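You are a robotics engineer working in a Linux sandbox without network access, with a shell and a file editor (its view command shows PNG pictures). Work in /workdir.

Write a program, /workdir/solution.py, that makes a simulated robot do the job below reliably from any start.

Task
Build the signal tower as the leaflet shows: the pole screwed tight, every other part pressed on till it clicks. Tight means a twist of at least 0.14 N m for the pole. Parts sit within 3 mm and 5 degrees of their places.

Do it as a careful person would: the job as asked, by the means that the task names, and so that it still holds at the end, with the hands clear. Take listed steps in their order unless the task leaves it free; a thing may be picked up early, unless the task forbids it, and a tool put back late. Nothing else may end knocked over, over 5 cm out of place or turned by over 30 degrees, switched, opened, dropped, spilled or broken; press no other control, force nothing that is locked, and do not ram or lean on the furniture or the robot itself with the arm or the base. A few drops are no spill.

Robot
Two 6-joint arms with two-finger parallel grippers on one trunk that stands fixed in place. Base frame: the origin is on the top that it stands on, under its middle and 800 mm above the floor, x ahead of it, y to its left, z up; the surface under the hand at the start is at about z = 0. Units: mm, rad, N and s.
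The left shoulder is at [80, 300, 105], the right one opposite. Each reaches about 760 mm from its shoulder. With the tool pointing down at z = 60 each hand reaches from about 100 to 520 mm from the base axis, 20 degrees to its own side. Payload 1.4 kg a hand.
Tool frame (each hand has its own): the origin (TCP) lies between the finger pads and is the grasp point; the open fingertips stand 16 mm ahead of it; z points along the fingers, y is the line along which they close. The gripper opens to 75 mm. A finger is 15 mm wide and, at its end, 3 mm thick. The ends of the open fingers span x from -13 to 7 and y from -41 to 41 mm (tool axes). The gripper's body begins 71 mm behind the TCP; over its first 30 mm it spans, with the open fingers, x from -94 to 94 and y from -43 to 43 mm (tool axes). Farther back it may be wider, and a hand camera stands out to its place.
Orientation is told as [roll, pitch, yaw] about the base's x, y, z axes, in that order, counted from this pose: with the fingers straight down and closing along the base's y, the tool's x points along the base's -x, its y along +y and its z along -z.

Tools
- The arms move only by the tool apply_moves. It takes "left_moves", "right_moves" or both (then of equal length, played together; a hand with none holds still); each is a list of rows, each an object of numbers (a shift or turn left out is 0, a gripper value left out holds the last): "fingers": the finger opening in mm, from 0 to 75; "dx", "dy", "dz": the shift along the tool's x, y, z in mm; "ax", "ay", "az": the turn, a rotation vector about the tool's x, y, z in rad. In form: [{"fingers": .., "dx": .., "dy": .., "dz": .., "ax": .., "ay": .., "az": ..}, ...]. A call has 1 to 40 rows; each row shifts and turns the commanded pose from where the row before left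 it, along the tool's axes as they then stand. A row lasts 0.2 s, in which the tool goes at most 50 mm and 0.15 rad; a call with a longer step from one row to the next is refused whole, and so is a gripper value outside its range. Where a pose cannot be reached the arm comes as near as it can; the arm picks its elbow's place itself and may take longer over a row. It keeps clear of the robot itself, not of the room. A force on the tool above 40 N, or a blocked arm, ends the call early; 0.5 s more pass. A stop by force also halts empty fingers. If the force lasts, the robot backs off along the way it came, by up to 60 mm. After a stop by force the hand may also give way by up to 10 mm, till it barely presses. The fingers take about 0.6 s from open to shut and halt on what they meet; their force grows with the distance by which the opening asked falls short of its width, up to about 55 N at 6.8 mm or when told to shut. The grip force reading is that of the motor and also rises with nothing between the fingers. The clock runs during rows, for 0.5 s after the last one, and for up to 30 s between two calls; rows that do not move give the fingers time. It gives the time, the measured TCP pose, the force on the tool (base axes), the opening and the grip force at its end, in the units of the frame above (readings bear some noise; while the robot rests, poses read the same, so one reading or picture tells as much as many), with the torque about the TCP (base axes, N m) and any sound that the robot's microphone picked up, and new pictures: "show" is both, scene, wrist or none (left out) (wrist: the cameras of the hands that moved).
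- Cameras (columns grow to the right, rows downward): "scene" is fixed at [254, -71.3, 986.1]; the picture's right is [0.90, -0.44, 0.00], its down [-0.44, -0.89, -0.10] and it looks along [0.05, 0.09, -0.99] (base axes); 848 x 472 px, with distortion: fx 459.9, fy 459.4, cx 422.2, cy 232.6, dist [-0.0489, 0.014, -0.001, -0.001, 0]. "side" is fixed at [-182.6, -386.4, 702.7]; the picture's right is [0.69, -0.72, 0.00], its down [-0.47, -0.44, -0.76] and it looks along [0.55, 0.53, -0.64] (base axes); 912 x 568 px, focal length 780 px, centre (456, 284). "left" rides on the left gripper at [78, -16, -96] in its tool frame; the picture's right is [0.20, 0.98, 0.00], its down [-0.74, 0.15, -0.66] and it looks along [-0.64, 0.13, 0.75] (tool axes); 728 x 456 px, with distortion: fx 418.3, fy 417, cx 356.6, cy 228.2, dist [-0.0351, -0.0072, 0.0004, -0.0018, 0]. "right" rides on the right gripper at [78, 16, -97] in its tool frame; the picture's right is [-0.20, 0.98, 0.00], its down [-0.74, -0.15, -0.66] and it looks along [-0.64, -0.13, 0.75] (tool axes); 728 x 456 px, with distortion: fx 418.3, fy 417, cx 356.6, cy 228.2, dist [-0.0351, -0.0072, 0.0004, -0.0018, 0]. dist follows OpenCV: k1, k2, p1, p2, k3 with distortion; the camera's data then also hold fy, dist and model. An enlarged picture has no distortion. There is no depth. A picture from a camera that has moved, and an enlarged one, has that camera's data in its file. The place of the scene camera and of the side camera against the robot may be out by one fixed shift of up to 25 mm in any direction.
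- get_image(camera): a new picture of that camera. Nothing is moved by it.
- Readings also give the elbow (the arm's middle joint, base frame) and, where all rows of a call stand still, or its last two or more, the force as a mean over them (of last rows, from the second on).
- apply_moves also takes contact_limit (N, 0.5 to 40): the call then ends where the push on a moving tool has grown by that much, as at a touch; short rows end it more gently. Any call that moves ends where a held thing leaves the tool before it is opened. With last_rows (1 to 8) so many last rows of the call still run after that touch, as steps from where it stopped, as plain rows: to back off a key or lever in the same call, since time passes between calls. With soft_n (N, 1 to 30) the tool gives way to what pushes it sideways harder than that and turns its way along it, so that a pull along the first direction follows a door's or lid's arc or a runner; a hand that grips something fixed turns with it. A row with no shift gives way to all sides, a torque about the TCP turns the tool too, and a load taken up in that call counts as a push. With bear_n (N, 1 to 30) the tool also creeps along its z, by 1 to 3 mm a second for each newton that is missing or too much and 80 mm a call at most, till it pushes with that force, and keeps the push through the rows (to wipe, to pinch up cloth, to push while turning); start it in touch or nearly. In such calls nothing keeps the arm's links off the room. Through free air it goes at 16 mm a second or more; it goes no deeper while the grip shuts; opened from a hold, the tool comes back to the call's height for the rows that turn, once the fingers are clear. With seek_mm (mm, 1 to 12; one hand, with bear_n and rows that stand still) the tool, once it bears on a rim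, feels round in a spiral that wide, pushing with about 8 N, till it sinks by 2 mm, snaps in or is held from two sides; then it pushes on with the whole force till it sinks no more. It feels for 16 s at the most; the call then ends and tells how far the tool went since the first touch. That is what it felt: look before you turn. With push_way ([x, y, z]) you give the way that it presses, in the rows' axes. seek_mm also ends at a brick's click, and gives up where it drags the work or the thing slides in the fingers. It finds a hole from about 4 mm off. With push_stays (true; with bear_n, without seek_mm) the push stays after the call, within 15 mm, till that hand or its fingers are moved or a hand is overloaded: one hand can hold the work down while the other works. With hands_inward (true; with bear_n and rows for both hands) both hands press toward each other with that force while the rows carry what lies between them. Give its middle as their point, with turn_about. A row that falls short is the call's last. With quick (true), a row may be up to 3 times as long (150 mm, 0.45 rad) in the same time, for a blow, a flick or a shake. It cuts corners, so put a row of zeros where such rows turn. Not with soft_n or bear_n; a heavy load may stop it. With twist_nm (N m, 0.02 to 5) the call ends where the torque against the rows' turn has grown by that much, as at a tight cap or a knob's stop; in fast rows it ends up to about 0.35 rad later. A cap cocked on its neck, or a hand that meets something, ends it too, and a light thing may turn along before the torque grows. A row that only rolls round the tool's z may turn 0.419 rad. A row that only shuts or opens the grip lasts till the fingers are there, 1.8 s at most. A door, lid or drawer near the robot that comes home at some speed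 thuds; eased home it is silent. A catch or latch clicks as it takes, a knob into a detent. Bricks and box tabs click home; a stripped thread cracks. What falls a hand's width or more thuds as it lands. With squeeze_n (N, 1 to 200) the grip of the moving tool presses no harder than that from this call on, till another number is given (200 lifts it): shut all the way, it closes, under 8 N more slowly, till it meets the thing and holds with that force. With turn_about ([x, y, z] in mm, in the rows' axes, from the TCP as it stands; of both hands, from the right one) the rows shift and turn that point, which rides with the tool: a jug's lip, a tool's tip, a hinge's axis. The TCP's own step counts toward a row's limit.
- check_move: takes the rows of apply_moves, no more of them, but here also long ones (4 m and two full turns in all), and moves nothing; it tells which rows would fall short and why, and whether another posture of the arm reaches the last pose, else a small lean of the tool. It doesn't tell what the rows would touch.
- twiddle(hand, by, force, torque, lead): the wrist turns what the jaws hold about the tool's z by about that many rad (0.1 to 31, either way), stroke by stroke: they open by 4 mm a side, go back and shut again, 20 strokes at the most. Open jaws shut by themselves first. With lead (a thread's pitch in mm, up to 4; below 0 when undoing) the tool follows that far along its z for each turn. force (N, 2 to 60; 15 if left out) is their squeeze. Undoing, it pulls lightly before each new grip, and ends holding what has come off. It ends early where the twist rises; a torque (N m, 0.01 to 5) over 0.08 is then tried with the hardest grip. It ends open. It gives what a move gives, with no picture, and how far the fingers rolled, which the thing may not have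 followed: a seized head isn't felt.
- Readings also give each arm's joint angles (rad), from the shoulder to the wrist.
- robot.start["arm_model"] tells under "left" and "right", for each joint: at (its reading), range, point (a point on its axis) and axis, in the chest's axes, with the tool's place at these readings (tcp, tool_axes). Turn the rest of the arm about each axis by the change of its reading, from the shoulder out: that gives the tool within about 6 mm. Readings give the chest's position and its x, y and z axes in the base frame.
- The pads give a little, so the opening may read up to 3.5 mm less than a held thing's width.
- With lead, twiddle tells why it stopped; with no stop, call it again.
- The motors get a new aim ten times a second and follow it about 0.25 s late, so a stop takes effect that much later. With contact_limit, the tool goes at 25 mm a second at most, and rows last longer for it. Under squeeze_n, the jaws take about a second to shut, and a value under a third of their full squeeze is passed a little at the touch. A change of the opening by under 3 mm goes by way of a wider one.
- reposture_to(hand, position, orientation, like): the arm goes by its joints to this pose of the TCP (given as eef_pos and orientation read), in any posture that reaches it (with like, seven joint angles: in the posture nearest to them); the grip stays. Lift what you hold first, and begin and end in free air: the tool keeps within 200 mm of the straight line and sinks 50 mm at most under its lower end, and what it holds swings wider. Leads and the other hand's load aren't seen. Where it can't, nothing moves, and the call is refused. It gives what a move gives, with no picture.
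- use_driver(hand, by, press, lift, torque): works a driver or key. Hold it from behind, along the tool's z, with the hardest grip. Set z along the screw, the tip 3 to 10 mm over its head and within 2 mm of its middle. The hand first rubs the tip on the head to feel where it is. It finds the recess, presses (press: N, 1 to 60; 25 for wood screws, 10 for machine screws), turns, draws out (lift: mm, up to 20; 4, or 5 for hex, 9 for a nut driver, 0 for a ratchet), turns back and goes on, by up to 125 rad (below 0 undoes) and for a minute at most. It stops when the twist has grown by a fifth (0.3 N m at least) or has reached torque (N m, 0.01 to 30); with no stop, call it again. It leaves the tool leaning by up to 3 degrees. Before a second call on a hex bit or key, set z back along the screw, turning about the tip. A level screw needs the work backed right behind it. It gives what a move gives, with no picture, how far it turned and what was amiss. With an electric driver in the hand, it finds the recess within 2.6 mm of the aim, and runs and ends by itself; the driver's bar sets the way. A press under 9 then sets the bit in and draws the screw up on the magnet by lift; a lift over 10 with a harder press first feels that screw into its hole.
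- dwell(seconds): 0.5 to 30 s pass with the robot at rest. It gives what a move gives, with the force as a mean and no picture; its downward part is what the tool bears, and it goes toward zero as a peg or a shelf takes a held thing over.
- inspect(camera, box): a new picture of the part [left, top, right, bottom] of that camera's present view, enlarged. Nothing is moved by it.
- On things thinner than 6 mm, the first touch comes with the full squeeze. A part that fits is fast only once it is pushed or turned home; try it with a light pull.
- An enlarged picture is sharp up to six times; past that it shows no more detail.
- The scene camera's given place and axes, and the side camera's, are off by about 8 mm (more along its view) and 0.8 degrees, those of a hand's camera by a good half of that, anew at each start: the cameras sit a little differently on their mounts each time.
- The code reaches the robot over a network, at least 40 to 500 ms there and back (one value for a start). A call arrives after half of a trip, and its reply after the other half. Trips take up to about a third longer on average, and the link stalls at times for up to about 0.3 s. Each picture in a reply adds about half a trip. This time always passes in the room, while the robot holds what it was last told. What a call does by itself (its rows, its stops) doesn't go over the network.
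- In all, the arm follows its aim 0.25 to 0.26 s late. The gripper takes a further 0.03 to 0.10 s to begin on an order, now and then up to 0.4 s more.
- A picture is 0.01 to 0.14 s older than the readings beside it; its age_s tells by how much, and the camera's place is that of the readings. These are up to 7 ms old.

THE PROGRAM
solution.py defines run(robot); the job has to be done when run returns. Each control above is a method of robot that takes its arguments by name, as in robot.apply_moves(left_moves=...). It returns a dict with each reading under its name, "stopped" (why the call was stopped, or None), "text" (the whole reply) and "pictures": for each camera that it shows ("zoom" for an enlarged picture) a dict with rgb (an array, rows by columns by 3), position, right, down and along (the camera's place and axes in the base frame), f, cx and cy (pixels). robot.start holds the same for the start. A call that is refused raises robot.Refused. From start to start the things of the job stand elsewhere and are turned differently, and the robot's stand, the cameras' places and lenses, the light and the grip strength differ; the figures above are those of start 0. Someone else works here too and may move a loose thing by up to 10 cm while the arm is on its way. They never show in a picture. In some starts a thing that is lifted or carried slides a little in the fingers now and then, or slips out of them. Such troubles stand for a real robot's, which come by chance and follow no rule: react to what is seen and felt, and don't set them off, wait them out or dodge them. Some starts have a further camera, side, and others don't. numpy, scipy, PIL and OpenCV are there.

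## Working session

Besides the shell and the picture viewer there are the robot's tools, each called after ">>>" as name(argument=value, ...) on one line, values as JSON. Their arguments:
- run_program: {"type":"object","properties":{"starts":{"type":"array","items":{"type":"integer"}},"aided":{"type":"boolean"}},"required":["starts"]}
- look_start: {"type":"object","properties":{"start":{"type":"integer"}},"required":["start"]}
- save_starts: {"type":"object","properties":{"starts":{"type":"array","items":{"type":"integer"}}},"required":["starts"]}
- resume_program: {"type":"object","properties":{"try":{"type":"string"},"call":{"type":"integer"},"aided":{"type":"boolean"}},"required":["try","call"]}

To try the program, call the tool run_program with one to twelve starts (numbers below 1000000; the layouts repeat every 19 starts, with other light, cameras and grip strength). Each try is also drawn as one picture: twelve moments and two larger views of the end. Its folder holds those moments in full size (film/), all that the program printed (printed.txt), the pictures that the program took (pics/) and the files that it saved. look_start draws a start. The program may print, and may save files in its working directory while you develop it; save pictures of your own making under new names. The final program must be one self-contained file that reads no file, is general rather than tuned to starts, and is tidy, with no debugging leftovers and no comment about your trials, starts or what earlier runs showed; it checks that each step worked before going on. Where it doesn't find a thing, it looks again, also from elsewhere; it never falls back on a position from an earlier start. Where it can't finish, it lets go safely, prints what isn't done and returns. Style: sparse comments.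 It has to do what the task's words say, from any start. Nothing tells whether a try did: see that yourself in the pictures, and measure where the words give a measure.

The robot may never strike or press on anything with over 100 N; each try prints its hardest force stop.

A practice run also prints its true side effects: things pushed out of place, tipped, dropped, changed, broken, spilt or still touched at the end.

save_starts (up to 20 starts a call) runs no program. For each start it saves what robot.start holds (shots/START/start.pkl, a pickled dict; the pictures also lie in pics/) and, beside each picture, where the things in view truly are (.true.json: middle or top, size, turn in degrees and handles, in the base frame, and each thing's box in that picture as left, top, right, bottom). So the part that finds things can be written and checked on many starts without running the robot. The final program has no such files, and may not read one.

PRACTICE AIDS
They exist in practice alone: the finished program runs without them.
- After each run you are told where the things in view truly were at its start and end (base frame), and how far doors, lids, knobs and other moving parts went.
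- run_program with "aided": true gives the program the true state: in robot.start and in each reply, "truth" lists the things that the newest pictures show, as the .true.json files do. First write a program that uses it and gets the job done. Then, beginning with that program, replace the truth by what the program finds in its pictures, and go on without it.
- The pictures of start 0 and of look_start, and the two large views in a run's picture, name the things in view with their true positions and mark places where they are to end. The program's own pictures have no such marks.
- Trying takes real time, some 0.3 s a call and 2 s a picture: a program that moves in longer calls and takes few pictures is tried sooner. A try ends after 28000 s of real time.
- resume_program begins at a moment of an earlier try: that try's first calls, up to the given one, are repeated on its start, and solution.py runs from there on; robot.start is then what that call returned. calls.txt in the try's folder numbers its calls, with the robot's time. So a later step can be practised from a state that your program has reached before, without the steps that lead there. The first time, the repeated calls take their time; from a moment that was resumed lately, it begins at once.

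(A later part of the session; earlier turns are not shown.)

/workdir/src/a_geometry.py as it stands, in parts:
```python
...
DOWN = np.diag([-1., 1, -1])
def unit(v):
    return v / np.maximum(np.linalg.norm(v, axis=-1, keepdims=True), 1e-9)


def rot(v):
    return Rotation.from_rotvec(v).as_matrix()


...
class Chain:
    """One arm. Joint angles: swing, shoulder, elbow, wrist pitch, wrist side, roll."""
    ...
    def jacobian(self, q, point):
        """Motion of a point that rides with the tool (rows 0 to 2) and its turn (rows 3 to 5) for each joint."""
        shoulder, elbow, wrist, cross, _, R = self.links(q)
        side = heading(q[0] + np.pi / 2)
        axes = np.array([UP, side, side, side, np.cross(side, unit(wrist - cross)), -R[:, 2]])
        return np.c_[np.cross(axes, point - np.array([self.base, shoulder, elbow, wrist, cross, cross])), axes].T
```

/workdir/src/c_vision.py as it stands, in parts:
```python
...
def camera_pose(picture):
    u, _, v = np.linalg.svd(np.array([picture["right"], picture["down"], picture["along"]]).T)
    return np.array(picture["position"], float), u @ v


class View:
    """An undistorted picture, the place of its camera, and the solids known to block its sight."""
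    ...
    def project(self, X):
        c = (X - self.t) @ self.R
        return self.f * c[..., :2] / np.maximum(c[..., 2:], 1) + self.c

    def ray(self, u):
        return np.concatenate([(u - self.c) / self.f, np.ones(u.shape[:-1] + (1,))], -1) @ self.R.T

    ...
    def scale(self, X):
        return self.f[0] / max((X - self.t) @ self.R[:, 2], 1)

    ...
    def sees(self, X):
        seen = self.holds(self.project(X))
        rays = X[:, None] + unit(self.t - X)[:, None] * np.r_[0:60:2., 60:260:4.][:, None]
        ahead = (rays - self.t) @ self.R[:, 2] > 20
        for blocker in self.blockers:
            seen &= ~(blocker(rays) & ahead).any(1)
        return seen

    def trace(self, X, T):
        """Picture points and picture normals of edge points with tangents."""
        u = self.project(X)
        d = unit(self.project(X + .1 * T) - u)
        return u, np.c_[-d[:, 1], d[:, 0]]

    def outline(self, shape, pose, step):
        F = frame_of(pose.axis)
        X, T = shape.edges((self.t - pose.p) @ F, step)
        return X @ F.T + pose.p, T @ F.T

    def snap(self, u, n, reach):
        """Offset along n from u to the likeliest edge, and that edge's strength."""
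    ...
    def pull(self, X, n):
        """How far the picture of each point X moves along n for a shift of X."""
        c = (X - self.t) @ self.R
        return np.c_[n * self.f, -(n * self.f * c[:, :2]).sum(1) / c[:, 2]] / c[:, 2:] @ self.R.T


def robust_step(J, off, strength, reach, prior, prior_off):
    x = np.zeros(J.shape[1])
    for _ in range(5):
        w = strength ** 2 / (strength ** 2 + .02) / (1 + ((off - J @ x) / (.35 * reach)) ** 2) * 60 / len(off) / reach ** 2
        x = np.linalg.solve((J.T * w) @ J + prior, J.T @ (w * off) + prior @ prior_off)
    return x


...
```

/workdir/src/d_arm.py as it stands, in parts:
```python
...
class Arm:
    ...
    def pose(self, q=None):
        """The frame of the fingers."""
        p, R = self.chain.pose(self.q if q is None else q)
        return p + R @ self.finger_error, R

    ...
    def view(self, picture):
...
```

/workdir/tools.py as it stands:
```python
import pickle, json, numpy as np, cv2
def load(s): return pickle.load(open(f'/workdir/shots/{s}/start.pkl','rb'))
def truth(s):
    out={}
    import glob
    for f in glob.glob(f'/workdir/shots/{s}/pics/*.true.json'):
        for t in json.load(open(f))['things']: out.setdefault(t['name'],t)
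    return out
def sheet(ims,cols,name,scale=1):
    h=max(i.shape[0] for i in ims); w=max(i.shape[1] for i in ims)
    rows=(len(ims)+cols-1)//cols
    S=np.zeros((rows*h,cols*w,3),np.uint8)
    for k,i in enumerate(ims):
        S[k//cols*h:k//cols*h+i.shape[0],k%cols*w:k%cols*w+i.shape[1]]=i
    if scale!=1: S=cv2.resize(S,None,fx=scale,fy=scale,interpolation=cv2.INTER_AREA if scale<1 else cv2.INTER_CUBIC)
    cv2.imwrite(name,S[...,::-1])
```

View /workdir/start0/pics/000_scene.png

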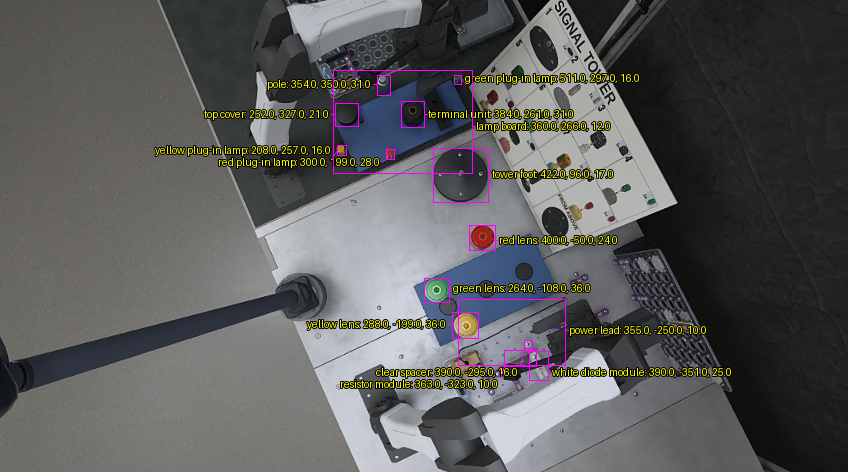

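View /workdir/start0/pics/000_side.png

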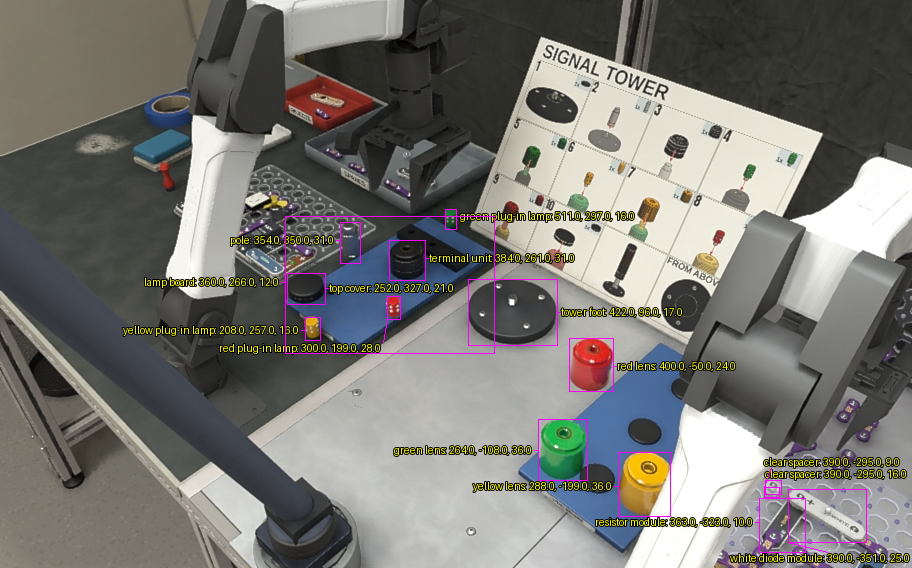

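```bash
cd /workdir && cat an5.py && cat src/vis0.py | tail -30; python3 -c "
from tools import *
import json
T=truth(0)
for k,v in T.items(): print(k,{a:b for a,b in v.items() if a!='name'})
"; ls runs/006_start11 runs/006_start11/*/ | head -60
```

```text
from an3 import *
S,log=pickle.load(open('runs/003_start11/log.pkl','rb'))
V=[r for h,p,R,r in log if r['pictures']]
views=[View(r['pictures']['left']) for r in V]
poses=[r[:2] for r in pickle.load(open('v/R.pkl','rb'))]
def shape_fit(mk,x,views,poses,names,its=6,reach=(1.2,.8,.6,.5,.4,.4)):
    """Gauss-Newton over the shape's measures and all poses"""
    x=np.array(x,float)
    for it in range(its):
        sh=mk(x); poses=[fit(v,sh,p,F,(reach[it],)*2)[:2] for v,(p,F) in zip(views,poses)]
        H=np.eye(len(x))*3.; b=np.zeros(len(x)); rr=[]
        for v,(p,F) in zip(views,poses):
            k=v.scale(p); step=max(.5,3/k); X,u,n=outline(v,sh,p,F,step); px=max(reach[it]*k,1.5); off,g=v.snap(u,n,px)
            c=(X-v.t)@v.R; a=np.c_[n*v.f,-(n*v.f*c[:,:2]).sum(1)/c[:,2]]/c[:,2:]@v.R.T
            J=np.c_[a,np.cross(X-p,a)@F[:,:2]]; D=[]
            for j in range(len(x)):
                X2,u2,n2=outline(v,mk(x+.1*np.eye(len(x))[j]),p,F,step/4)
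                d=np.linalg.norm(X[:,None]-X2[None],axis=2); i=d.argmin(1)
                D.append(np.where(d.min(1)<step/6+.2,((u2[i]-u)*n).sum(1)/.1,0))
            D=np.array(D).T; w=g**2/(g**2+.15**2)/(1+(off/(.35*px))**2)
            Pj=np.linalg.solve((J.T*w)@J+1e-6*np.eye(5),(J.T*w)); D=D-J@(Pj@D); o=off-J@(Pj@off)
            H+=(D.T*w)@D; b+=D.T@(w*o); rr.append(np.median(abs(off))/k)
        x+=np.linalg.solve(H,b)
    print(dict(zip(names,x.round(2))),np.round(rr,3))
    return mk(x),poses
if __name__=='__main__':
  def mk(x): return Shape([(0,0),(60,0),(60,x[0]-2),(59.4,x[0]-.6),(58,x[0]),(x[2],x[1]),(x[2],33),(x[2]-1,34),(0,34)],[(x[3],34,40,90),(x[2],x[1],0,80)])
  sh,poses=shape_fit(mk,[16,21,6,5.2],views,poses,'rim cone stud top'.split())
  ch=Chain(S['arm_model']['left'],np.array(S['chest position']))
  def res(x):
    e=[]
    for r,v,(p,F) in zip(V,views,poses):
        q=np.array(r['left_joint angles'])[[0,1,3,4,5,6]]
        p0,R0,_,_=ch.fk(q); p1,R1,_,_=ch.fk(q+x[:6]); D=R1@R0.T
        Rc=D@v.R@rot(x[6:9]); tc=p1+D@(v.t-p0)+Rc@x[9:12]
        pw=tc+Rc@v.R.T@(p-v.t); aw=Rc@v.R.T@F[:,2]
        e.append(np.r_[(pw-[319,33,0])/.5,np.degrees(aw[:2])/.25])
    return np.r_[np.concatenate(e),x[:6]/.05,x[6:9]/.008,x[9:12]/4]
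  s=least_squares(res,np.zeros(12)); print(np.degrees(s.x[:9]),s.x[9:]); print(s.fun[:50].reshape(-1,5)*[.5,.5,.5,.25,.25])
  C=np.sqrt(np.diag(np.linalg.inv(s.jac.T@s.jac))); print(np.degrees(C[:9]),C[9:])
        return (u > margin).all(-1) & (u < np.array(self.rgb.shape[1::-1]) - margin).all(-1)

def outline(view, shape, p, F, step):
    X, T = shape.edges((view.t - p) @ F, step)
    X, T = X @ F.T + p, T @ F.T
    u = view.project(X); d = unit(view.project(X + .1 * T) - u + 1e-9)
    ok = view.holds(u)
    return X[ok], u[ok], np.c_[-d[ok, 1], d[ok, 0]]

def fit(view, shape, p, F, reaches=(3, 2, 1.3, .8, .5, .4, .3, .3)):
    k = view.scale(p)
    for reach in reaches:
        X, u, n = outline(view, shape, p, F, max(.7, 4 / k))
        px = max(reach * k, 1.5)
        off, g = view.snap(u, n, px)
        c = (X - view.t) @ view.R
        a = np.c_[n * view.f, -(n * view.f * c[:, :2]).sum(1) / c[:, 2]] / c[:, 2:] @ view.R.T
        mid = p + F[:, 2] * shape.height / 2
        J = np.c_[a, np.cross(X - mid, a) @ F[:, :2]]
        x = np.zeros(5)
        for _ in range(5):
            w = g ** 2 / (g ** 2 + .15 ** 2) / (1 + ((off - J @ x) / (.35 * px)) ** 2)
            x = np.linalg.solve((J.T * w) @ J + np.diag([.05, .05, .05, 50, 50]) * px ** 2, J.T @ (w * off))
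        F = rot(F[:, :2] @ x[3:]) @ F; p = mid + x[:3] - F[:, 2] * shape.height / 2
    return p, F, np.mean((g > .1) & (abs(off) < 1))
def draw(view,shape,p,F,im=None,col=(0,255,255),z=1):
    im=cv2.resize(view.rgb,None,fx=z,fy=z,interpolation=cv2.INTER_CUBIC) if im is None else im
    for u in outline(view,shape,p,F,max(.7,6/view.scale(p)/z))[1]:
        x,y=np.round((u+.5)*z-.5).astype(int); im[y:y+2,x:x+2]=col
    return im
tower foot {'centre': [422.0, 96.0, 17.0], 'size': [120.0, 120.0, 34.0], 'yaw': 156.0, 'tilt': 0, 'foot_top_z': [0.0, 34.0], 'box': [468, 279, 557, 345]}
pole {'centre': [354.0, 350.0, 31.0], 'size': [25.0, 25.0, 62.0], 'yaw': 30.0, 'tilt': 0, 'foot_top_z': [0.0, 62.0], 'box': [340, 222, 360, 263]}
terminal unit {'centre': [384.0, 261.0, 31.0], 'size': [50.0, 50.0, 38.0], 'yaw': 152.0, 'tilt': 0, 'foot_top_z': [12.0, 50.0], 'box': [389, 240, 425, 280]}
green plug-in lamp {'centre': [511.0, 297.0, 16.0], 'size': [17.0, 17.0, 31.0], 'yaw': -23.0, 'tilt': 0, 'foot_top_z': [0.0, 31.0], 'box': [445, 209, 456, 229]}
green lens {'centre': [264.0, -108.0, 36.0], 'size': [50.0, 49.0, 48.0], 'yaw': -26.0, 'tilt': 0, 'foot_top_z': [12.0, 60.0], 'box': [538, 419, 587, 480]}
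yellow plug-in lamp {'centre': [208.0, 257.0, 16.0], 'size': [17.0, 17.0, 31.0], 'yaw': 136.0, 'tilt': 0, 'foot_top_z': [0.0, 31.0], 'box': [305, 317, 320, 340]}
yellow lens {'centre': [288.0, -199.0, 36.0], 'size': [50.0, 49.0, 48.0], 'yaw': 37.0, 'tilt': 0, 'foot_top_z': [12.0, 60.0], 'box': [618, 452, 670, 516]}
red plug-in lamp {'centre': [300.0, 199.0, 28.0], 'size': [17.0, 17.0, 31.0], 'yaw': -123.0, 'tilt': 0, 'foot_top_z': [12.0, 43.0], 'box': [387, 296, 400, 319]}
red lens {'centre': [400.0, -50.0, 24.0], 'size': [50.0, 49.0, 48.0], 'yaw': 45.0, 'tilt': 0, 'foot_top_z': [0.0, 48.0], 'box': [569, 338, 613, 391]}
top cover {'centre': [252.0, 327.0, 21.0], 'size': [50.0, 50.0, 17.0], 'yaw': -19.0, 'tilt': 0, 'foot_top_z': [12.0, 29.0], 'box': [287, 273, 325, 304]}
clear spacer {'centre': [390.0, -295.0, 16.0], 'size': [14.0, 14.0, 10.0], 'yaw': -90.0, 'tilt': 0, 'foot_top_z': [11.0, 21.0], 'box': [765, 480, 781, 494]}
white diode module {'centre': [390.0, -351.0, 25.0], 'size': [77.0, 21.0, 14.0], 'yaw': -90.0, 'tilt': 0, 'foot_top_z': [18.0, 32.0], 'box': [788, 489, 866, 542]}
resistor module {'centre': [363.0, -323.0, 10.0], 'size': [77.0, 21.0, 12.0], 'yaw': 0.0, 'tilt': 0, 'foot_top_z': [4.0, 16.0], 'box': [759, 498, 805, 552]}
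lamp board {'centre': [360.0, 266.0, 12.0], 'size': [140.0, 280.0, 24.0], 'yaw': -90.0, 'tilt': 0, 'foot_top_z': [0.0, 24.0], 'box': [285, 216, 494, 353]}
power lead {'centre': [355.0, -250.0, 10.0], 'corners': [[508.0, -247.0, 3.0], [508.0, -247.0, 3.0], [249.0, -252.0, 12.0], [256.0, -270.0, 60.0]], 'top_z': 62.0}
runs/006_start11:
calls.txt
film
film.png
log.pkl
pics
printed.txt
solution.py

runs/006_start11/film/:
00_0s.png
01_15s.png
02_21s.png
03_38s.png
04_48s.png
05_63s.png
06_72s.png
07_84s.png
08_94s.png
09_107s.png
10_114s.png
11_126s.png

runs/006_start11/pics/:
000_left.json
000_left.png
000_right.json
000_right.png
000_scene.json
000_scene.png
000_side.json
000_side.png
002_left.json
002_left.png
005_left.json
005_left.png
008_left.json
008_left.png
011_left.json
011_left.png
013_left.json
013_left.png
016_left.json
016_left.png
020_right.json
020_right.png
023_right.json
023_right.png
026_right.json
026_right.png
029_right.json
029_right.png
031_right.json
031_right.png
034_right.json
034_right.png
039_zoom.json
039_zoom.png
041_zoom.json
041_zoom.png
```

```bash
cd /workdir && cat > lib.py <<'E'
import glob
for f in sorted(glob.glob('/workdir/src/[a-w]_*.py')): exec(compile(open(f).read(),f,'exec'),globals())
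from tools import *
np.set_printoptions(precision=2,suppress=True,linewidth=170)
def draw(view,shape,pose,im=None,col=(0,255,255),z=1,step=None):
    im=cv2.resize(view.rgb,None,fx=z,fy=z,interpolation=cv2.INTER_CUBIC) if im is None else im
    X,T=view.outline(shape,pose,step or max(.5,5/view.scale(pose.p)/z)); X=X[view.sees(X)]
    for u in view.project(X):
        x,y=np.round((u+.5)*z-.5).astype(int); im[max(y,0):y+2,max(x,0):x+2]=col
    return im
E
cat > an6.py <<'E'
from lib import *
L=pickle.load(open('runs/006_start11/log.pkl','rb'))
ch=Chain(np.array([60,300,105.]))
for e in L:
    if e[0]=='press':
        _,aim,read,F,M=e
        J=ch.jacobian(read,ch.pose(read)[0]); tau=J[:3].T@F/1000+J[3:].T@M
        print(1000*(aim-read),tau,(-tau/(aim-read))[1:4])
ims=[e[1]['rgb'] for e in L if e[0].startswith('tips')]
print([i.shape for i in ims],[e[4][1] for e in L if e[0].startswith('tips')])
sheet(ims,2,'v/a.png')
E
python3 an6.py
```

```text
[ 0.21 10.49  7.48 -1.64  0.62 -1.75] [-0.04 -0.02 -0.14 -0.1  -0.04  0.01] [  1.98  18.87 -59.97]
[ 1.1  11.61  4.95 -3.39 -1.03 -2.64] [ 0.08 -0.2  -0.12  0.1   0.03  0.  ] [17.12 24.87 29.45]
[ 0.92 12.58  6.82 -4.24 -1.26 -2.46] [ 0.08 -0.05 -0.12 -0.07  0.01  0.01] [  3.88  17.8  -16.32]
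[ 2.4  11.72  4.92 -1.41 -1.28 -3.94] [ 0.06 -0.23 -0.06  0.18  0.04 -0.02] [ 19.22  11.42 127.6 ]
[ 0.76 14.21  5.99 -3.83  0.61 -2.3 ] [-0.05 -0.33 -0.22  0.11 -0.05  0.  ] [23.41 36.04 29.92]
[ 2.63 11.78  6.   -4.47 -1.05 -5.17] [-0.07 -0.2  -0.32 -0.12 -0.07  0.03] [ 16.59  53.89 -27.33]
[  2.94  19.12   9.38 -13.17  -1.29  -5.48] [-0.26 -1.14 -0.88  0.21 -0.26  0.04] [59.68 94.07 16.15]
[  0.63  26.03  17.67 -28.33   0.73  -2.18] [-0.25 -1.77 -1.55  0.21 -0.22  0.03] [68.16 88.01  7.26]
[  1.06  34.91  27.71 -47.23   0.73  -2.61] [-0.34 -2.47 -1.84  0.58 -0.32  0.02] [70.83 66.49 12.18]
[  2.29  44.74  36.26 -65.53   0.71  -3.84] [-0.01 -3.75 -3.31  0.38 -0.22  0.06] [83.81 91.21  5.87]
[  1.55  35.18  26.5  -46.27   0.72  -3.1 ] [ 0.04 -2.57 -2.06  0.46 -0.08 -0.01] [72.93 77.82  9.85]
[  1.43  26.28  16.05 -26.92   0.72  -2.98] [-0.05 -2.1  -1.88  0.23 -0.14  0.04] [ 80.07 117.26   8.4 ]
[ 0.93 11.89  0.56  0.94  0.96 -2.48] [ 0.17 -0.82 -0.8   0.04  0.06 -0.01] [  68.97 1431.05  -45.97]
[  1.54   0.33 -12.9    5.84   1.26  -2.08] [ 0.25  0.15  0.33  0.16  0.17 -0.03] [-444.56   25.87  -27.2 ]
[ -0.69  -2.91 -19.76   9.79   0.93  -0.82] [-0.    0.07  0.24  0.15  0.03  0.02] [ 22.89  11.94 -15.24]
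[  1.53  10.47   9.03 -11.35  -0.45  -0.03] [ 0.05 -0.66 -0.57 -0.15 -0.01  0.02] [ 62.58  63.24 -13.03]
[  2.32   7.52  10.82 -12.15  -0.86  -0.72] [ 0.19  0.04  0.15  0.1   0.07 -0.02] [ -5.25 -13.94   7.95]
[  1.73   8.94  10.86 -15.67  -1.38  -0.35] [-0.   -0.2  -0.01  0.08 -0.01  0.02] [22.21  0.99  5.39]
[  1.02   9.18  10.58 -13.62  -0.02   0.28] [-0.14  0.06  0.19  0.15 -0.08  0.05] [ -7.04 -18.22  10.96]
[  2.36   7.83  11.57 -13.2   -0.89  -0.75] [-0.41 -0.59 -0.49 -0.08 -0.2   0.06] [74.86 42.38 -6.23]
[  2.32  12.49  12.62 -18.91  -0.86  -0.72] [-0.03 -1.24 -0.51  0.11 -0.05 -0.  ] [99.51 40.11  5.58]
[  3.49  23.22  20.79 -37.76  -1.61  -1.62] [ 0.21 -2.71 -1.28  0.11  0.02 -0.  ] [116.54  61.53   2.94]
[  1.92  36.19  24.2  -50.2   -1.45  -1.01] [-0.11 -3.57 -1.89 -0.02 -0.12  0.01] [98.56 78.16 -0.5 ]
[ -0.31  51.82  28.42 -64.97   0.44  -0.62] [ 0.11 -5.01 -2.05  0.31 -0.1   0.07] [96.7  72.23  4.79]
[  0.77  68.06  34.02 -83.83  -1.42  -1.31] [-0.02 -6.12 -2.52  0.34 -0.21  0.04] [89.88 74.1   4.11]
[  1.74  53.59  25.07 -60.45  -0.74  -0.53] [ 0.04 -4.4  -2.18  0.03 -0.1   0.06] [82.04 87.1   0.46]
[  0.43  39.68  15.28 -36.81   0.11   0.47] [ 0.04 -2.84 -1.14  0.18 -0.05 -0.01] [71.63 74.52  4.8 ]
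[ 0.04 19.05 -1.94  1.03  0.37  0.77] [-0.11 -0.56  0.08  0.22 -0.05 -0.  ] [  29.36   42.97 -210.41]
[-0.04  1.19 -7.04  9.    0.16  0.19] [-0.05  0.07  0.09  0.02 -0.02  0.01] [-56.21  12.67  -1.76]
[-3.11 -6.98 -8.93  0.91  1.    1.85] [ 0.11  0.15  0.44  0.24  0.07 -0.01] [  21.45   48.74 -259.99]
[(453, 728, 3), (453, 728, 3), (453, 728, 3), (453, 728, 3)] [75.0, 49.9, 17.0, 0.0]
```

View /workdir/v/a.png

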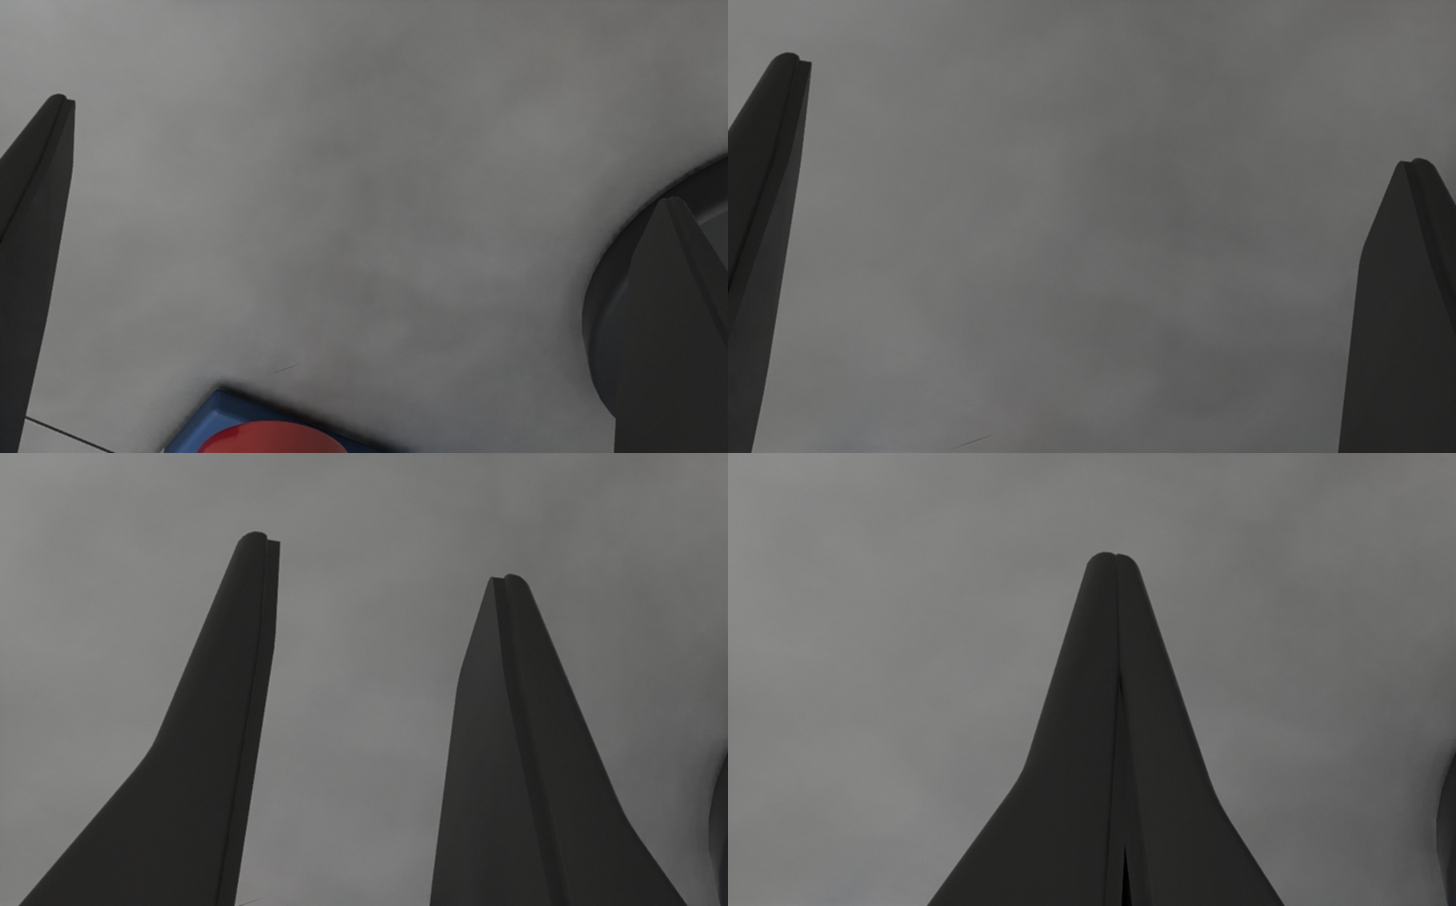

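```bash
cd /workdir && cat > an7.py <<'E'
from lib import *
L=[e for e in pickle.load(open('runs/006_start11/log.pkl','rb')) if e[0].startswith('tips')]
V=[View(e[1],(e[2]-e[4][0][0])@e[4][0][1],e[4][0][1].T@e[3]) for e in L]; O=[e[4][1] for e in L]
print(V[0].t)
obs={'tip':[(0,-1,75,100),(0,1,663,198),(1,-1,83,61),(1,1,674,161),(2,-1,280,88),(2,1,492,124)],
'kink':[(0,-1,73,168),(0,1,632,252),(1,-1,80,147),(1,1,633,258),(2,-1,274,195),(2,1,458,229)],
'okink':[(2,-1,155,290),(2,1,626,365),(3,-1,1025-728,768-453),(3,1,1216-728,795-453)],
'apex':[(0,-1,58,94),(0,1,675,197),(1,-1,790-728,52),(1,1,1420-728,158),(2,-1,256,531-453),(2,1,512,574-453),(3,-1,1104-728,552-453),(3,1,1124-728,554-453)]}
for k,o in obs.items():
    f=lambda x:np.concatenate([V[i].project(np.array([x[0],x[3]+s*(O[i]/2+x[1]),x[2]]))-[u,v] for i,s,u,v in o])
    r=least_squares(f,[0,0,10,0]); print(k,r.x,r.fun)
ims=[]
for v in V[2:]:
    im=np.clip(v.rgb.astype(float)*3,0,255).astype(np.uint8); ims.append(im)
sheet(ims,2,'v/a.png')
E
python3 an7.py
```

```text
[  84.15  -20.5  -102.5 ]
tip [ 9.28  0.04  8.6  -1.3 ] [-1.15 -0.2  -0.17  1.32  1.67 -0.21  0.18 -0.18 -0.79 -0.11 -0.13 -0.18]
kink [ 0.86 -0.84  6.34 -1.38] [ 1.66  0.03  3.09  6.11  1.29 14.46  2.42 -7.1  -4.09 -3.53 -2.36 -7.67]
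okink [ 18.14   5.78 -27.51  -3.54] [-0.56  2.13 -0.06 -1.38  0.45 -1.32  0.18  0.52]
apex [11.41  1.11  6.22 -1.88] [-1.59 -1.    2.15  1.18  0.97 -0.62  0.81  0.55  6.09  1.02 -4.87 -0.47 -5.75 -1.65  2.49  1.13]
```

View /workdir/start0/pics/000_left.png

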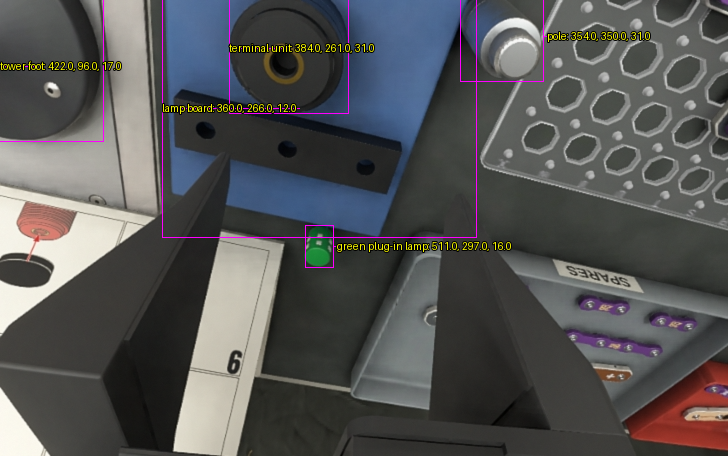

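```bash
cd /workdir && cat > an8.py <<'E'
from lib import *
L=[e for e in pickle.load(open('runs/006_start11/log.pkl','rb')) if e[0].startswith('tips')]
V=[View(e[1],(e[2]-e[4][0][0])@e[4][0][1]+[0,1.3,0],e[4][0][1].T@e[3]) for e in L]; O=[e[4][1] for e in L]
def onplane(v,u,y):
    d=v.ray(np.array(u,float)); return v.t+d*(y-v.t[1])/d[1]
for i,pts in [(0,[(663,198),(632,252),(615,452)]),(1,[(674,161),(633,258),(610,452)]),(2,[(492,124),(458,229),(430,452),(553,452)])]:
    print([onplane(V[i],u,O[i]/2) for u in pts])
ims=[]
for v in V[1:3]:
    im=np.clip(v.rgb.astype(float)*3.5,0,255).astype(np.uint8); ims.append(im)
S=load(0); p=S['pictures']['right']; ims.append(np.clip(p['rgb']*2.,0,255).astype(np.uint8))
import json
p=cv2.imread('runs/006_start11/pics/002_left.png')[...,::-1]; ims.append(np.clip(p*2.5,0,255).astype(np.uint8))
sheet(ims,2,'v/a.png')
E
python3 an8.py
```

```text
[array([ 9.46, 37.5 ,  8.63]), array([-0.79, 37.5 ,  9.73]), array([-18.01,  37.5 , -11.14])]
[array([ 9.31, 24.95,  8.51]), array([-1.64, 24.95,  8.53]), array([-13.47,  24.95,  -4.21])]
[array([9.42, 8.5 , 8.37]), array([-1.55,  8.5 ,  8.52]), array([-13.9 ,   8.5 ,  -5.48]), array([ 13.43,   8.5 , -31.11])]
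```

View /workdir/v/a.png

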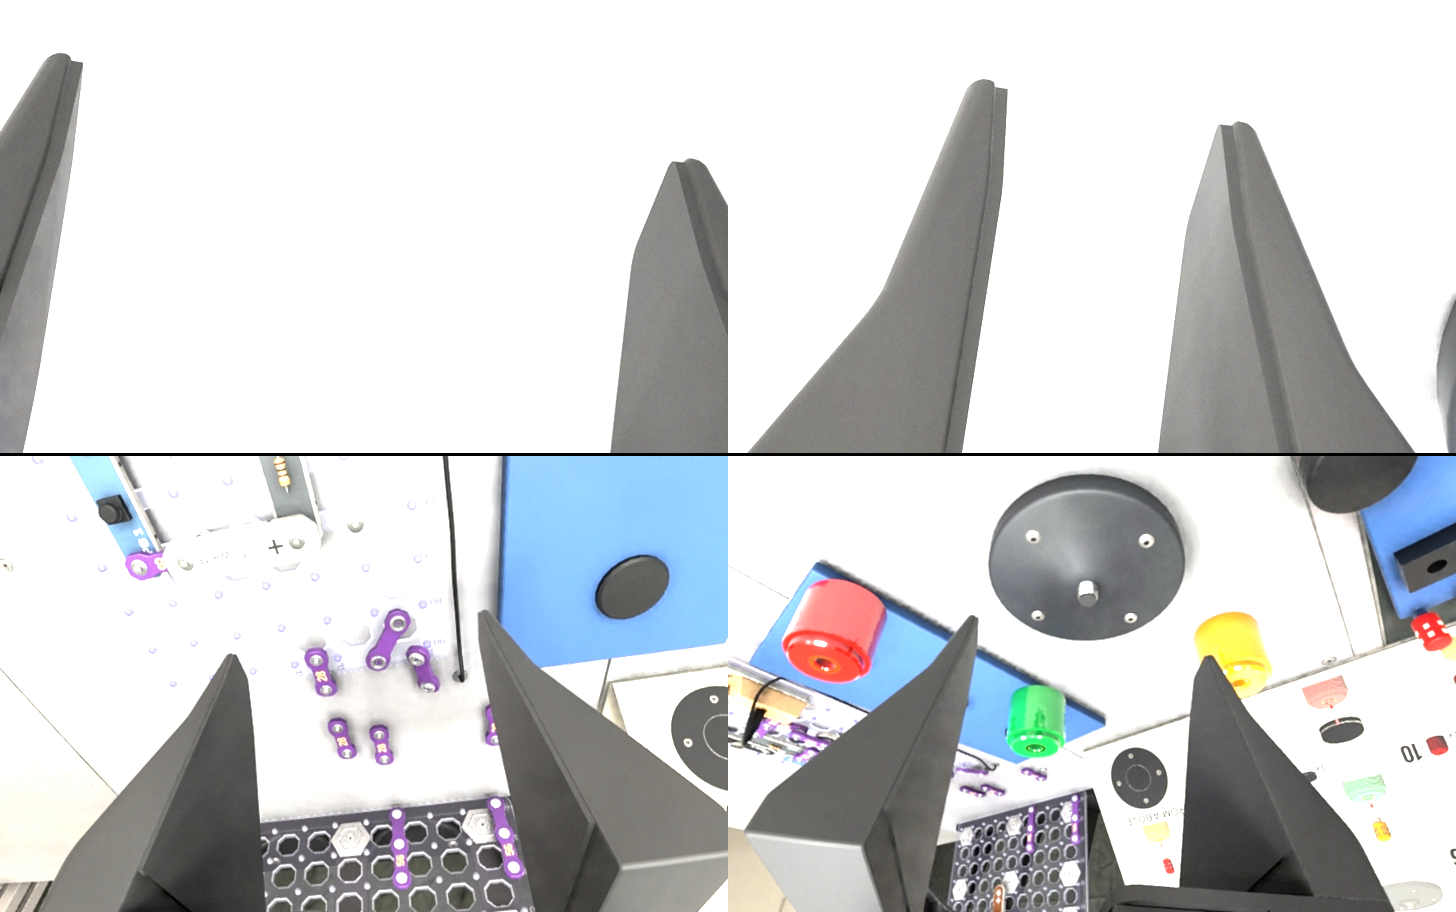

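```bash
cd /workdir && cat > an9.py <<'E'
from lib import *
LINES=[[(9.4,0,8.5),(-1.6,0,8.5),(-13.7,0,-5),(-30,0,-25)],[(11.3,2.2,6),(15,5.7,-25)]]
def pts(o,LINES):
    X=[];T=[]
    for line in LINES:
        line=np.array(line,float)
        for a,b in zip(line[:-1],line[1:]):
            for s in np.linspace(.1,.9,10):
                for sg in (1,-1):
                    X.append((a+s*(b-a)+[0,o/2,0])*[1,sg,1]);T.append(unit(b-a)*[1,sg,1])
    return np.array(X),np.array(T)
def ffit(v,o,LINES,x0):
    X0,T=pts(o,LINES); d=np.array(x0,float); w=np.zeros(3)
    for px in (14,10,7,5,3,2,1.5,1.5):
        X=X0@rot(w).T+d; u,n=v.trace(X,T); off,g=v.snap(u,n,px); a=v.pull(X,n)
        x=robust_step(np.c_[a,np.cross(X,a)],off,g,px,np.diag(np.r_[[6]*3,[.01]*3]**-2.),np.r_[x0-d,-w]); d=d+x[:3]; w=w+x[3:]
    return d,w,np.mean((g>.1)&(abs(off)<.8)),u,off
if __name__=='__main__':
  R=[];ims=[]
  for s in range(19):
    S=load(s)
    for h in ('left','right'):
        p=np.array(S[h+'_eef_pos']); Rt=Rotation.from_euler('xyz',S[h+'_orientation']).as_matrix()@DOWN
        t,C=camera_pose(S['pictures'][h]); v=View(S['pictures'][h],(t-p)@Rt,Rt.T@C)
        d,w,sc,u,off=max((ffit(v,S[h+'_opening'],LINES,np.array([-3,0,6.])+k*np.array([.83,0,.56])+[0,j,0]) for k in (-3,0,3) for j in (-3,0,3)),key=lambda r:r[2])
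        print(s,h,v.t,d,np.degrees(w),round(sc,2)); R.append((sc,*d,off))
        im=np.clip(v.rgb*1.5,0,255).astype(np.uint8)
        for x,y in u.round().astype(int): im[y:y+2,x:x+2]=(255,0,0)
        ims.append(im[120:,100:620])
  A=np.array([r[:4] for r in R]); ok=A[:,0]>.6; print(A[ok].mean(0),A[ok].std(0),ok.sum()); print(np.median([r[4] for r,o in zip(R,ok) if o and True][1::2],0).reshape(-1,2).T)
  sheet(ims[:6],3,'v/a.png')
E
python3 an9.py
```

```text
0 left [ 78.28 -14.3  -95.53] [-6.8  -1.72 10.13] [ 0.16 -0.08  0.06] 0.6
0 right [ 78.02  15.97 -96.41] [-0.76  0.18  0.36] [-0.22 -0.08  0.14] 0.72
1 left [ 77.57 -17.67 -95.7 ] [-11.35   1.93  12.84] [ 0.25 -0.09 -0.31] 0.6
1 right [ 78.48  16.32 -96.19] [ 0.07 -2.72  2.69] [-0.15 -0.06  0.05] 0.75
2 left [ 77.5  -15.12 -95.96] [0.05 2.38 2.72] [ 0.29 -0.08 -0.17] 0.6
2 right [ 78.45  16.17 -96.35] [-7.78  2.67 13.17] [-0.23 -0.04  0.05] 0.71
3 left [ 77.26 -15.57 -96.03] [-3.67  2.24  4.48] [ 0.04 -0.06 -0.05] 0.41
3 right [ 78.6   16.34 -96.27] [-5.37  5.6   8.95] [-0.03  0.01 -0.25] 0.74
4 left [ 79.86 -16.27 -95.57] [-3.62 -2.23  4.5 ] [ 0.1   0.01 -0.01] 0.65
4 right [ 78.29  15.91 -96.42] [-4.31 -1.43 10.41] [-0.22 -0.08  0.04] 0.75
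5 left [ 77.72 -17.05 -96.32] [-8.94 -0.53 11.98] [ 0.03 -0.03  0.03] 0.68
5 right [ 77.2   16.22 -95.17] [-4.37 -0.55  0.64] [-0.19 -0.04  0.14] 0.56
6 left [ 78.86 -17.35 -95.74] [-6.26 -3.62  9.61] [ 0.18 -0.14 -0.12] 0.71
6 right [ 78.16  16.17 -96.67] [-11.82  -2.98   8.76] [-0.04 -0.14 -0.01] 0.76
7 left [ 79.17 -15.17 -95.77] [-6.92  1.56 13.46] [-0.17 -0.07  0.16] 0.62
7 right [ 78.36  16.37 -96.27] [-4.73 -4.54  8.57] [-0.16 -0.08  0.05] 0.76
8 left [ 77.72 -15.42 -95.89] [-4.21 -3.08  4.96] [ 0.11 -0.03 -0.12] 0.65
8 right [ 78.38  16.43 -96.2 ] [-3.99 -3.09 16.19] [-0.14 -0.06 -0.01] 0.79
9 left [ 76.65 -16.57 -95.81] [-10.69  -0.87   9.1 ] [ 0.33 -0.07 -0.22] 0.71
9 right [ 78.24  16.48 -96.25] [-3.22  0.48 -0.64] [-0.33 -0.12  0.17] 0.74
10 left [ 79.34 -16.76 -95.63] [ 1.37 -1.89 -1.13] [ 0.11 -0.09 -0.04] 0.68
10 right [ 78.05  16.27 -96.39] [-4.1  -5.83 12.57] [-0.19 -0.1   0.18] 0.79
11 left [ 79.37 -15.28 -95.31] [-4.2   4.14  7.89] [ 0.15 -0.11 -0.08] 0.66
11 right [ 78.35  15.87 -96.17] [ 3.   -0.41  0.38] [-0.1  -0.02 -0.07] 0.79
12 left [ 78.57 -17.66 -95.86] [-3.86 -4.66  5.39] [-0.21  0.02  0.19] 0.61
12 right [ 78.3   16.45 -96.45] [-1.17  1.55  4.22] [-0.29 -0.05  0.05] 0.71
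13 left [ 78.91 -15.71 -95.8 ] [-4.74 -1.75 11.79] [-0.08  0.03  0.02] 0.56
13 right [ 78.25  16.02 -96.18] [-0.37 -5.09  3.42] [-0.18 -0.08  0.07] 0.75
14 left [ 78.7  -17.5  -95.54] [-2.38 -0.12  3.65] [ 0.2  -0.08 -0.22] 0.68
14 right [ 77.97  16.34 -96.51] [-7.71  1.12  3.61] [-0.25 -0.04  0.03] 0.68
15 left [ 78.81 -14.87 -96.06] [3.02 0.28 1.24] [-0.07 -0.08 -0.04] 0.6
15 right [ 78.38  16.22 -96.35] [-1.89 -1.69  9.1 ] [ 0.1  -0.01 -0.26] 0.79
16 left [ 80.06 -16.67 -95.57] [-0.01 -1.53  2.51] [-0.04 -0.05 -0.04] 0.56
16 right [ 77.87  16.05 -96.4 ] [ 2.75  1.23 -4.67] [-0.17  0.   -0.04] 0.64
17 left [ 77.51 -17.52 -95.79] [-4.38  0.68 10.39] [ 0.1  -0.1  -0.03] 0.79
17 right [ 78.26  16.31 -96.45] [-8.39  0.99 10.37] [ 0.29  0.04 -0.18] 0.68
18 left [ 78.47 -15.26 -95.82] [-9.32  5.6  13.93] [-0.2  -0.08  0.09] 0.54
18 right [ 78.57  16.13 -96.09] [-4.68  0.62  2.6 ] [-0.2  -0.1   0.02] 0.7
[ 0.71 -4.09 -0.83  6.55] [0.05 3.59 2.7  4.97] 29
[[ 0.25  0.27  0.27  0.26  0.17  0.15  0.17  0.12  0.14  0.04 -0.   -0.08 -0.06 -0.06 -0.11 -0.02 -0.01 -0.02 -0.06  0.02 -0.34 -0.49 -0.8  -0.79 -0.79 -1.24 -0.82
  -1.29 -1.38 -1.42 -0.   -0.09 -0.19 -0.13  0.01  0.06  0.07  0.2   0.41  0.22]
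 [-0.12 -0.23 -0.19 -0.13 -0.11 -0.09 -0.11 -0.16 -0.13 -0.05  0.16  0.14 -0.03  0.02 -0.06 -0.02 -0.09 -0.04 -0.2  -0.13  0.2   0.41  0.46  0.32  0.47  1.03  0.53
   0.03  0.27  0.79 -0.72  0.16 -0.09  0.09  0.06 -0.24 -0.11 -0.   -0.45 -0.93]]
```

View /workdir/v/a.png

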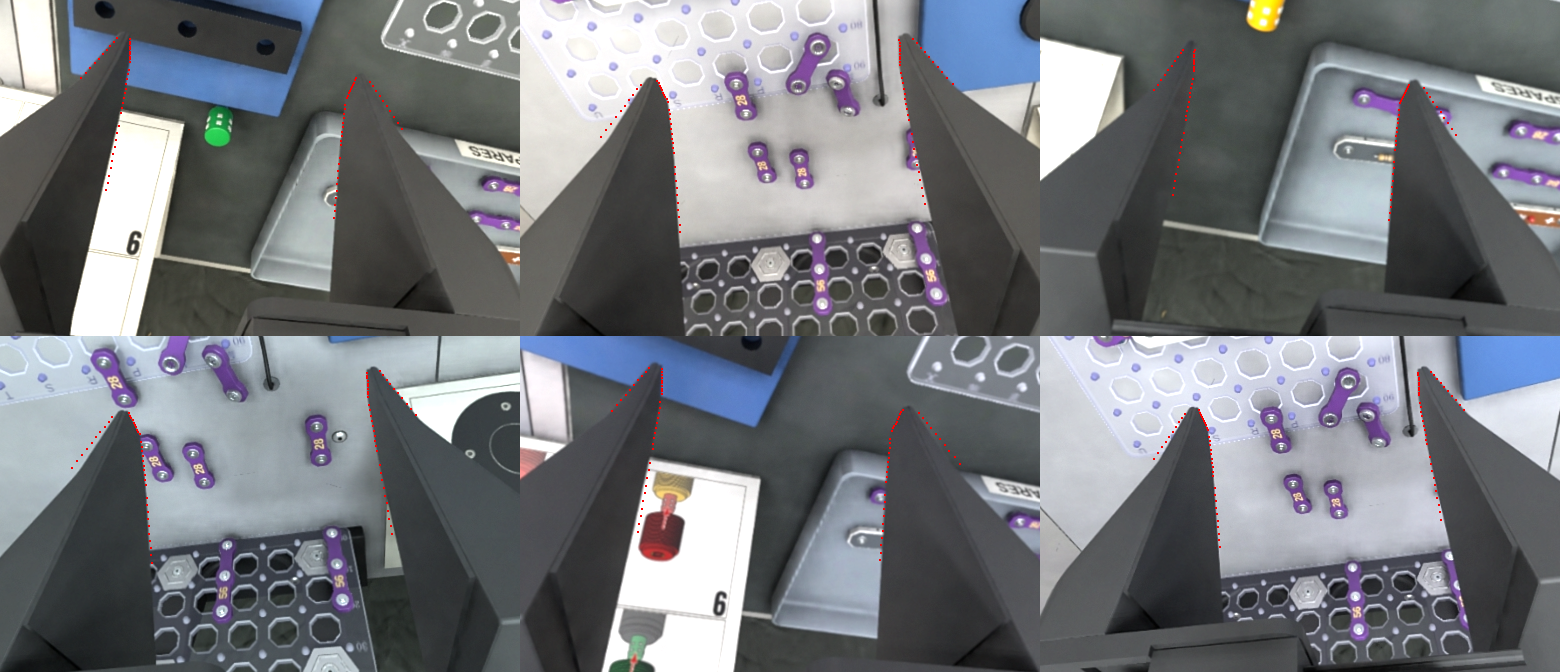

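```bash
cd /workdir && cat > an10.py <<'E'
from lib import *
from an9 import ffit
L=pickle.load(open('runs/006_start11/log.pkl','rb'))
S=load(11)
class Rb: start=S
import json,glob
files=sorted(f for f in glob.glob('runs/006_start11/pics/0*_left.json')+glob.glob('runs/006_start11/pics/0*_right.json'))
def pic(f):
    d=json.load(open(f)); d['rgb']=cv2.imread(f[:-4]+'png')[...,::-1].copy(); return d
print(json.load(open(files[0])))
print({k:v for k,v in S['pictures']['left'].items() if k!='rgb'})
E
python3 an10.py
```

```text
{'position': [317.5, 281.2, 224.1], 'right': [-0.2039, 0.979, -0.0014], 'down': [0.7435, 0.1558, 0.6502], 'along': [0.6368, 0.1316, -0.7597], 'f': 418.3, 'cx': 356.6, 'cy': 228.2, 'fy': 417.0, 'dist': [-0.0351, -0.0072, 0.0004, -0.0018, 0], 'model': 'radial', 'age_s': 0.074}
{'position': array([317.5, 281.2, 224.1]), 'right': array([-0.2 ,  0.98, -0.  ]), 'down': array([0.74, 0.16, 0.65]), 'along': array([ 0.64,  0.13, -0.76]), 'f': 418.3, 'cx': 356.6, 'cy': 228.2, 'fy': 417.0, 'dist': array([-0.04, -0.01,  0.  , -0.  ,  0.  ]), 'model': 'radial', 'age_s': 0.074}
```

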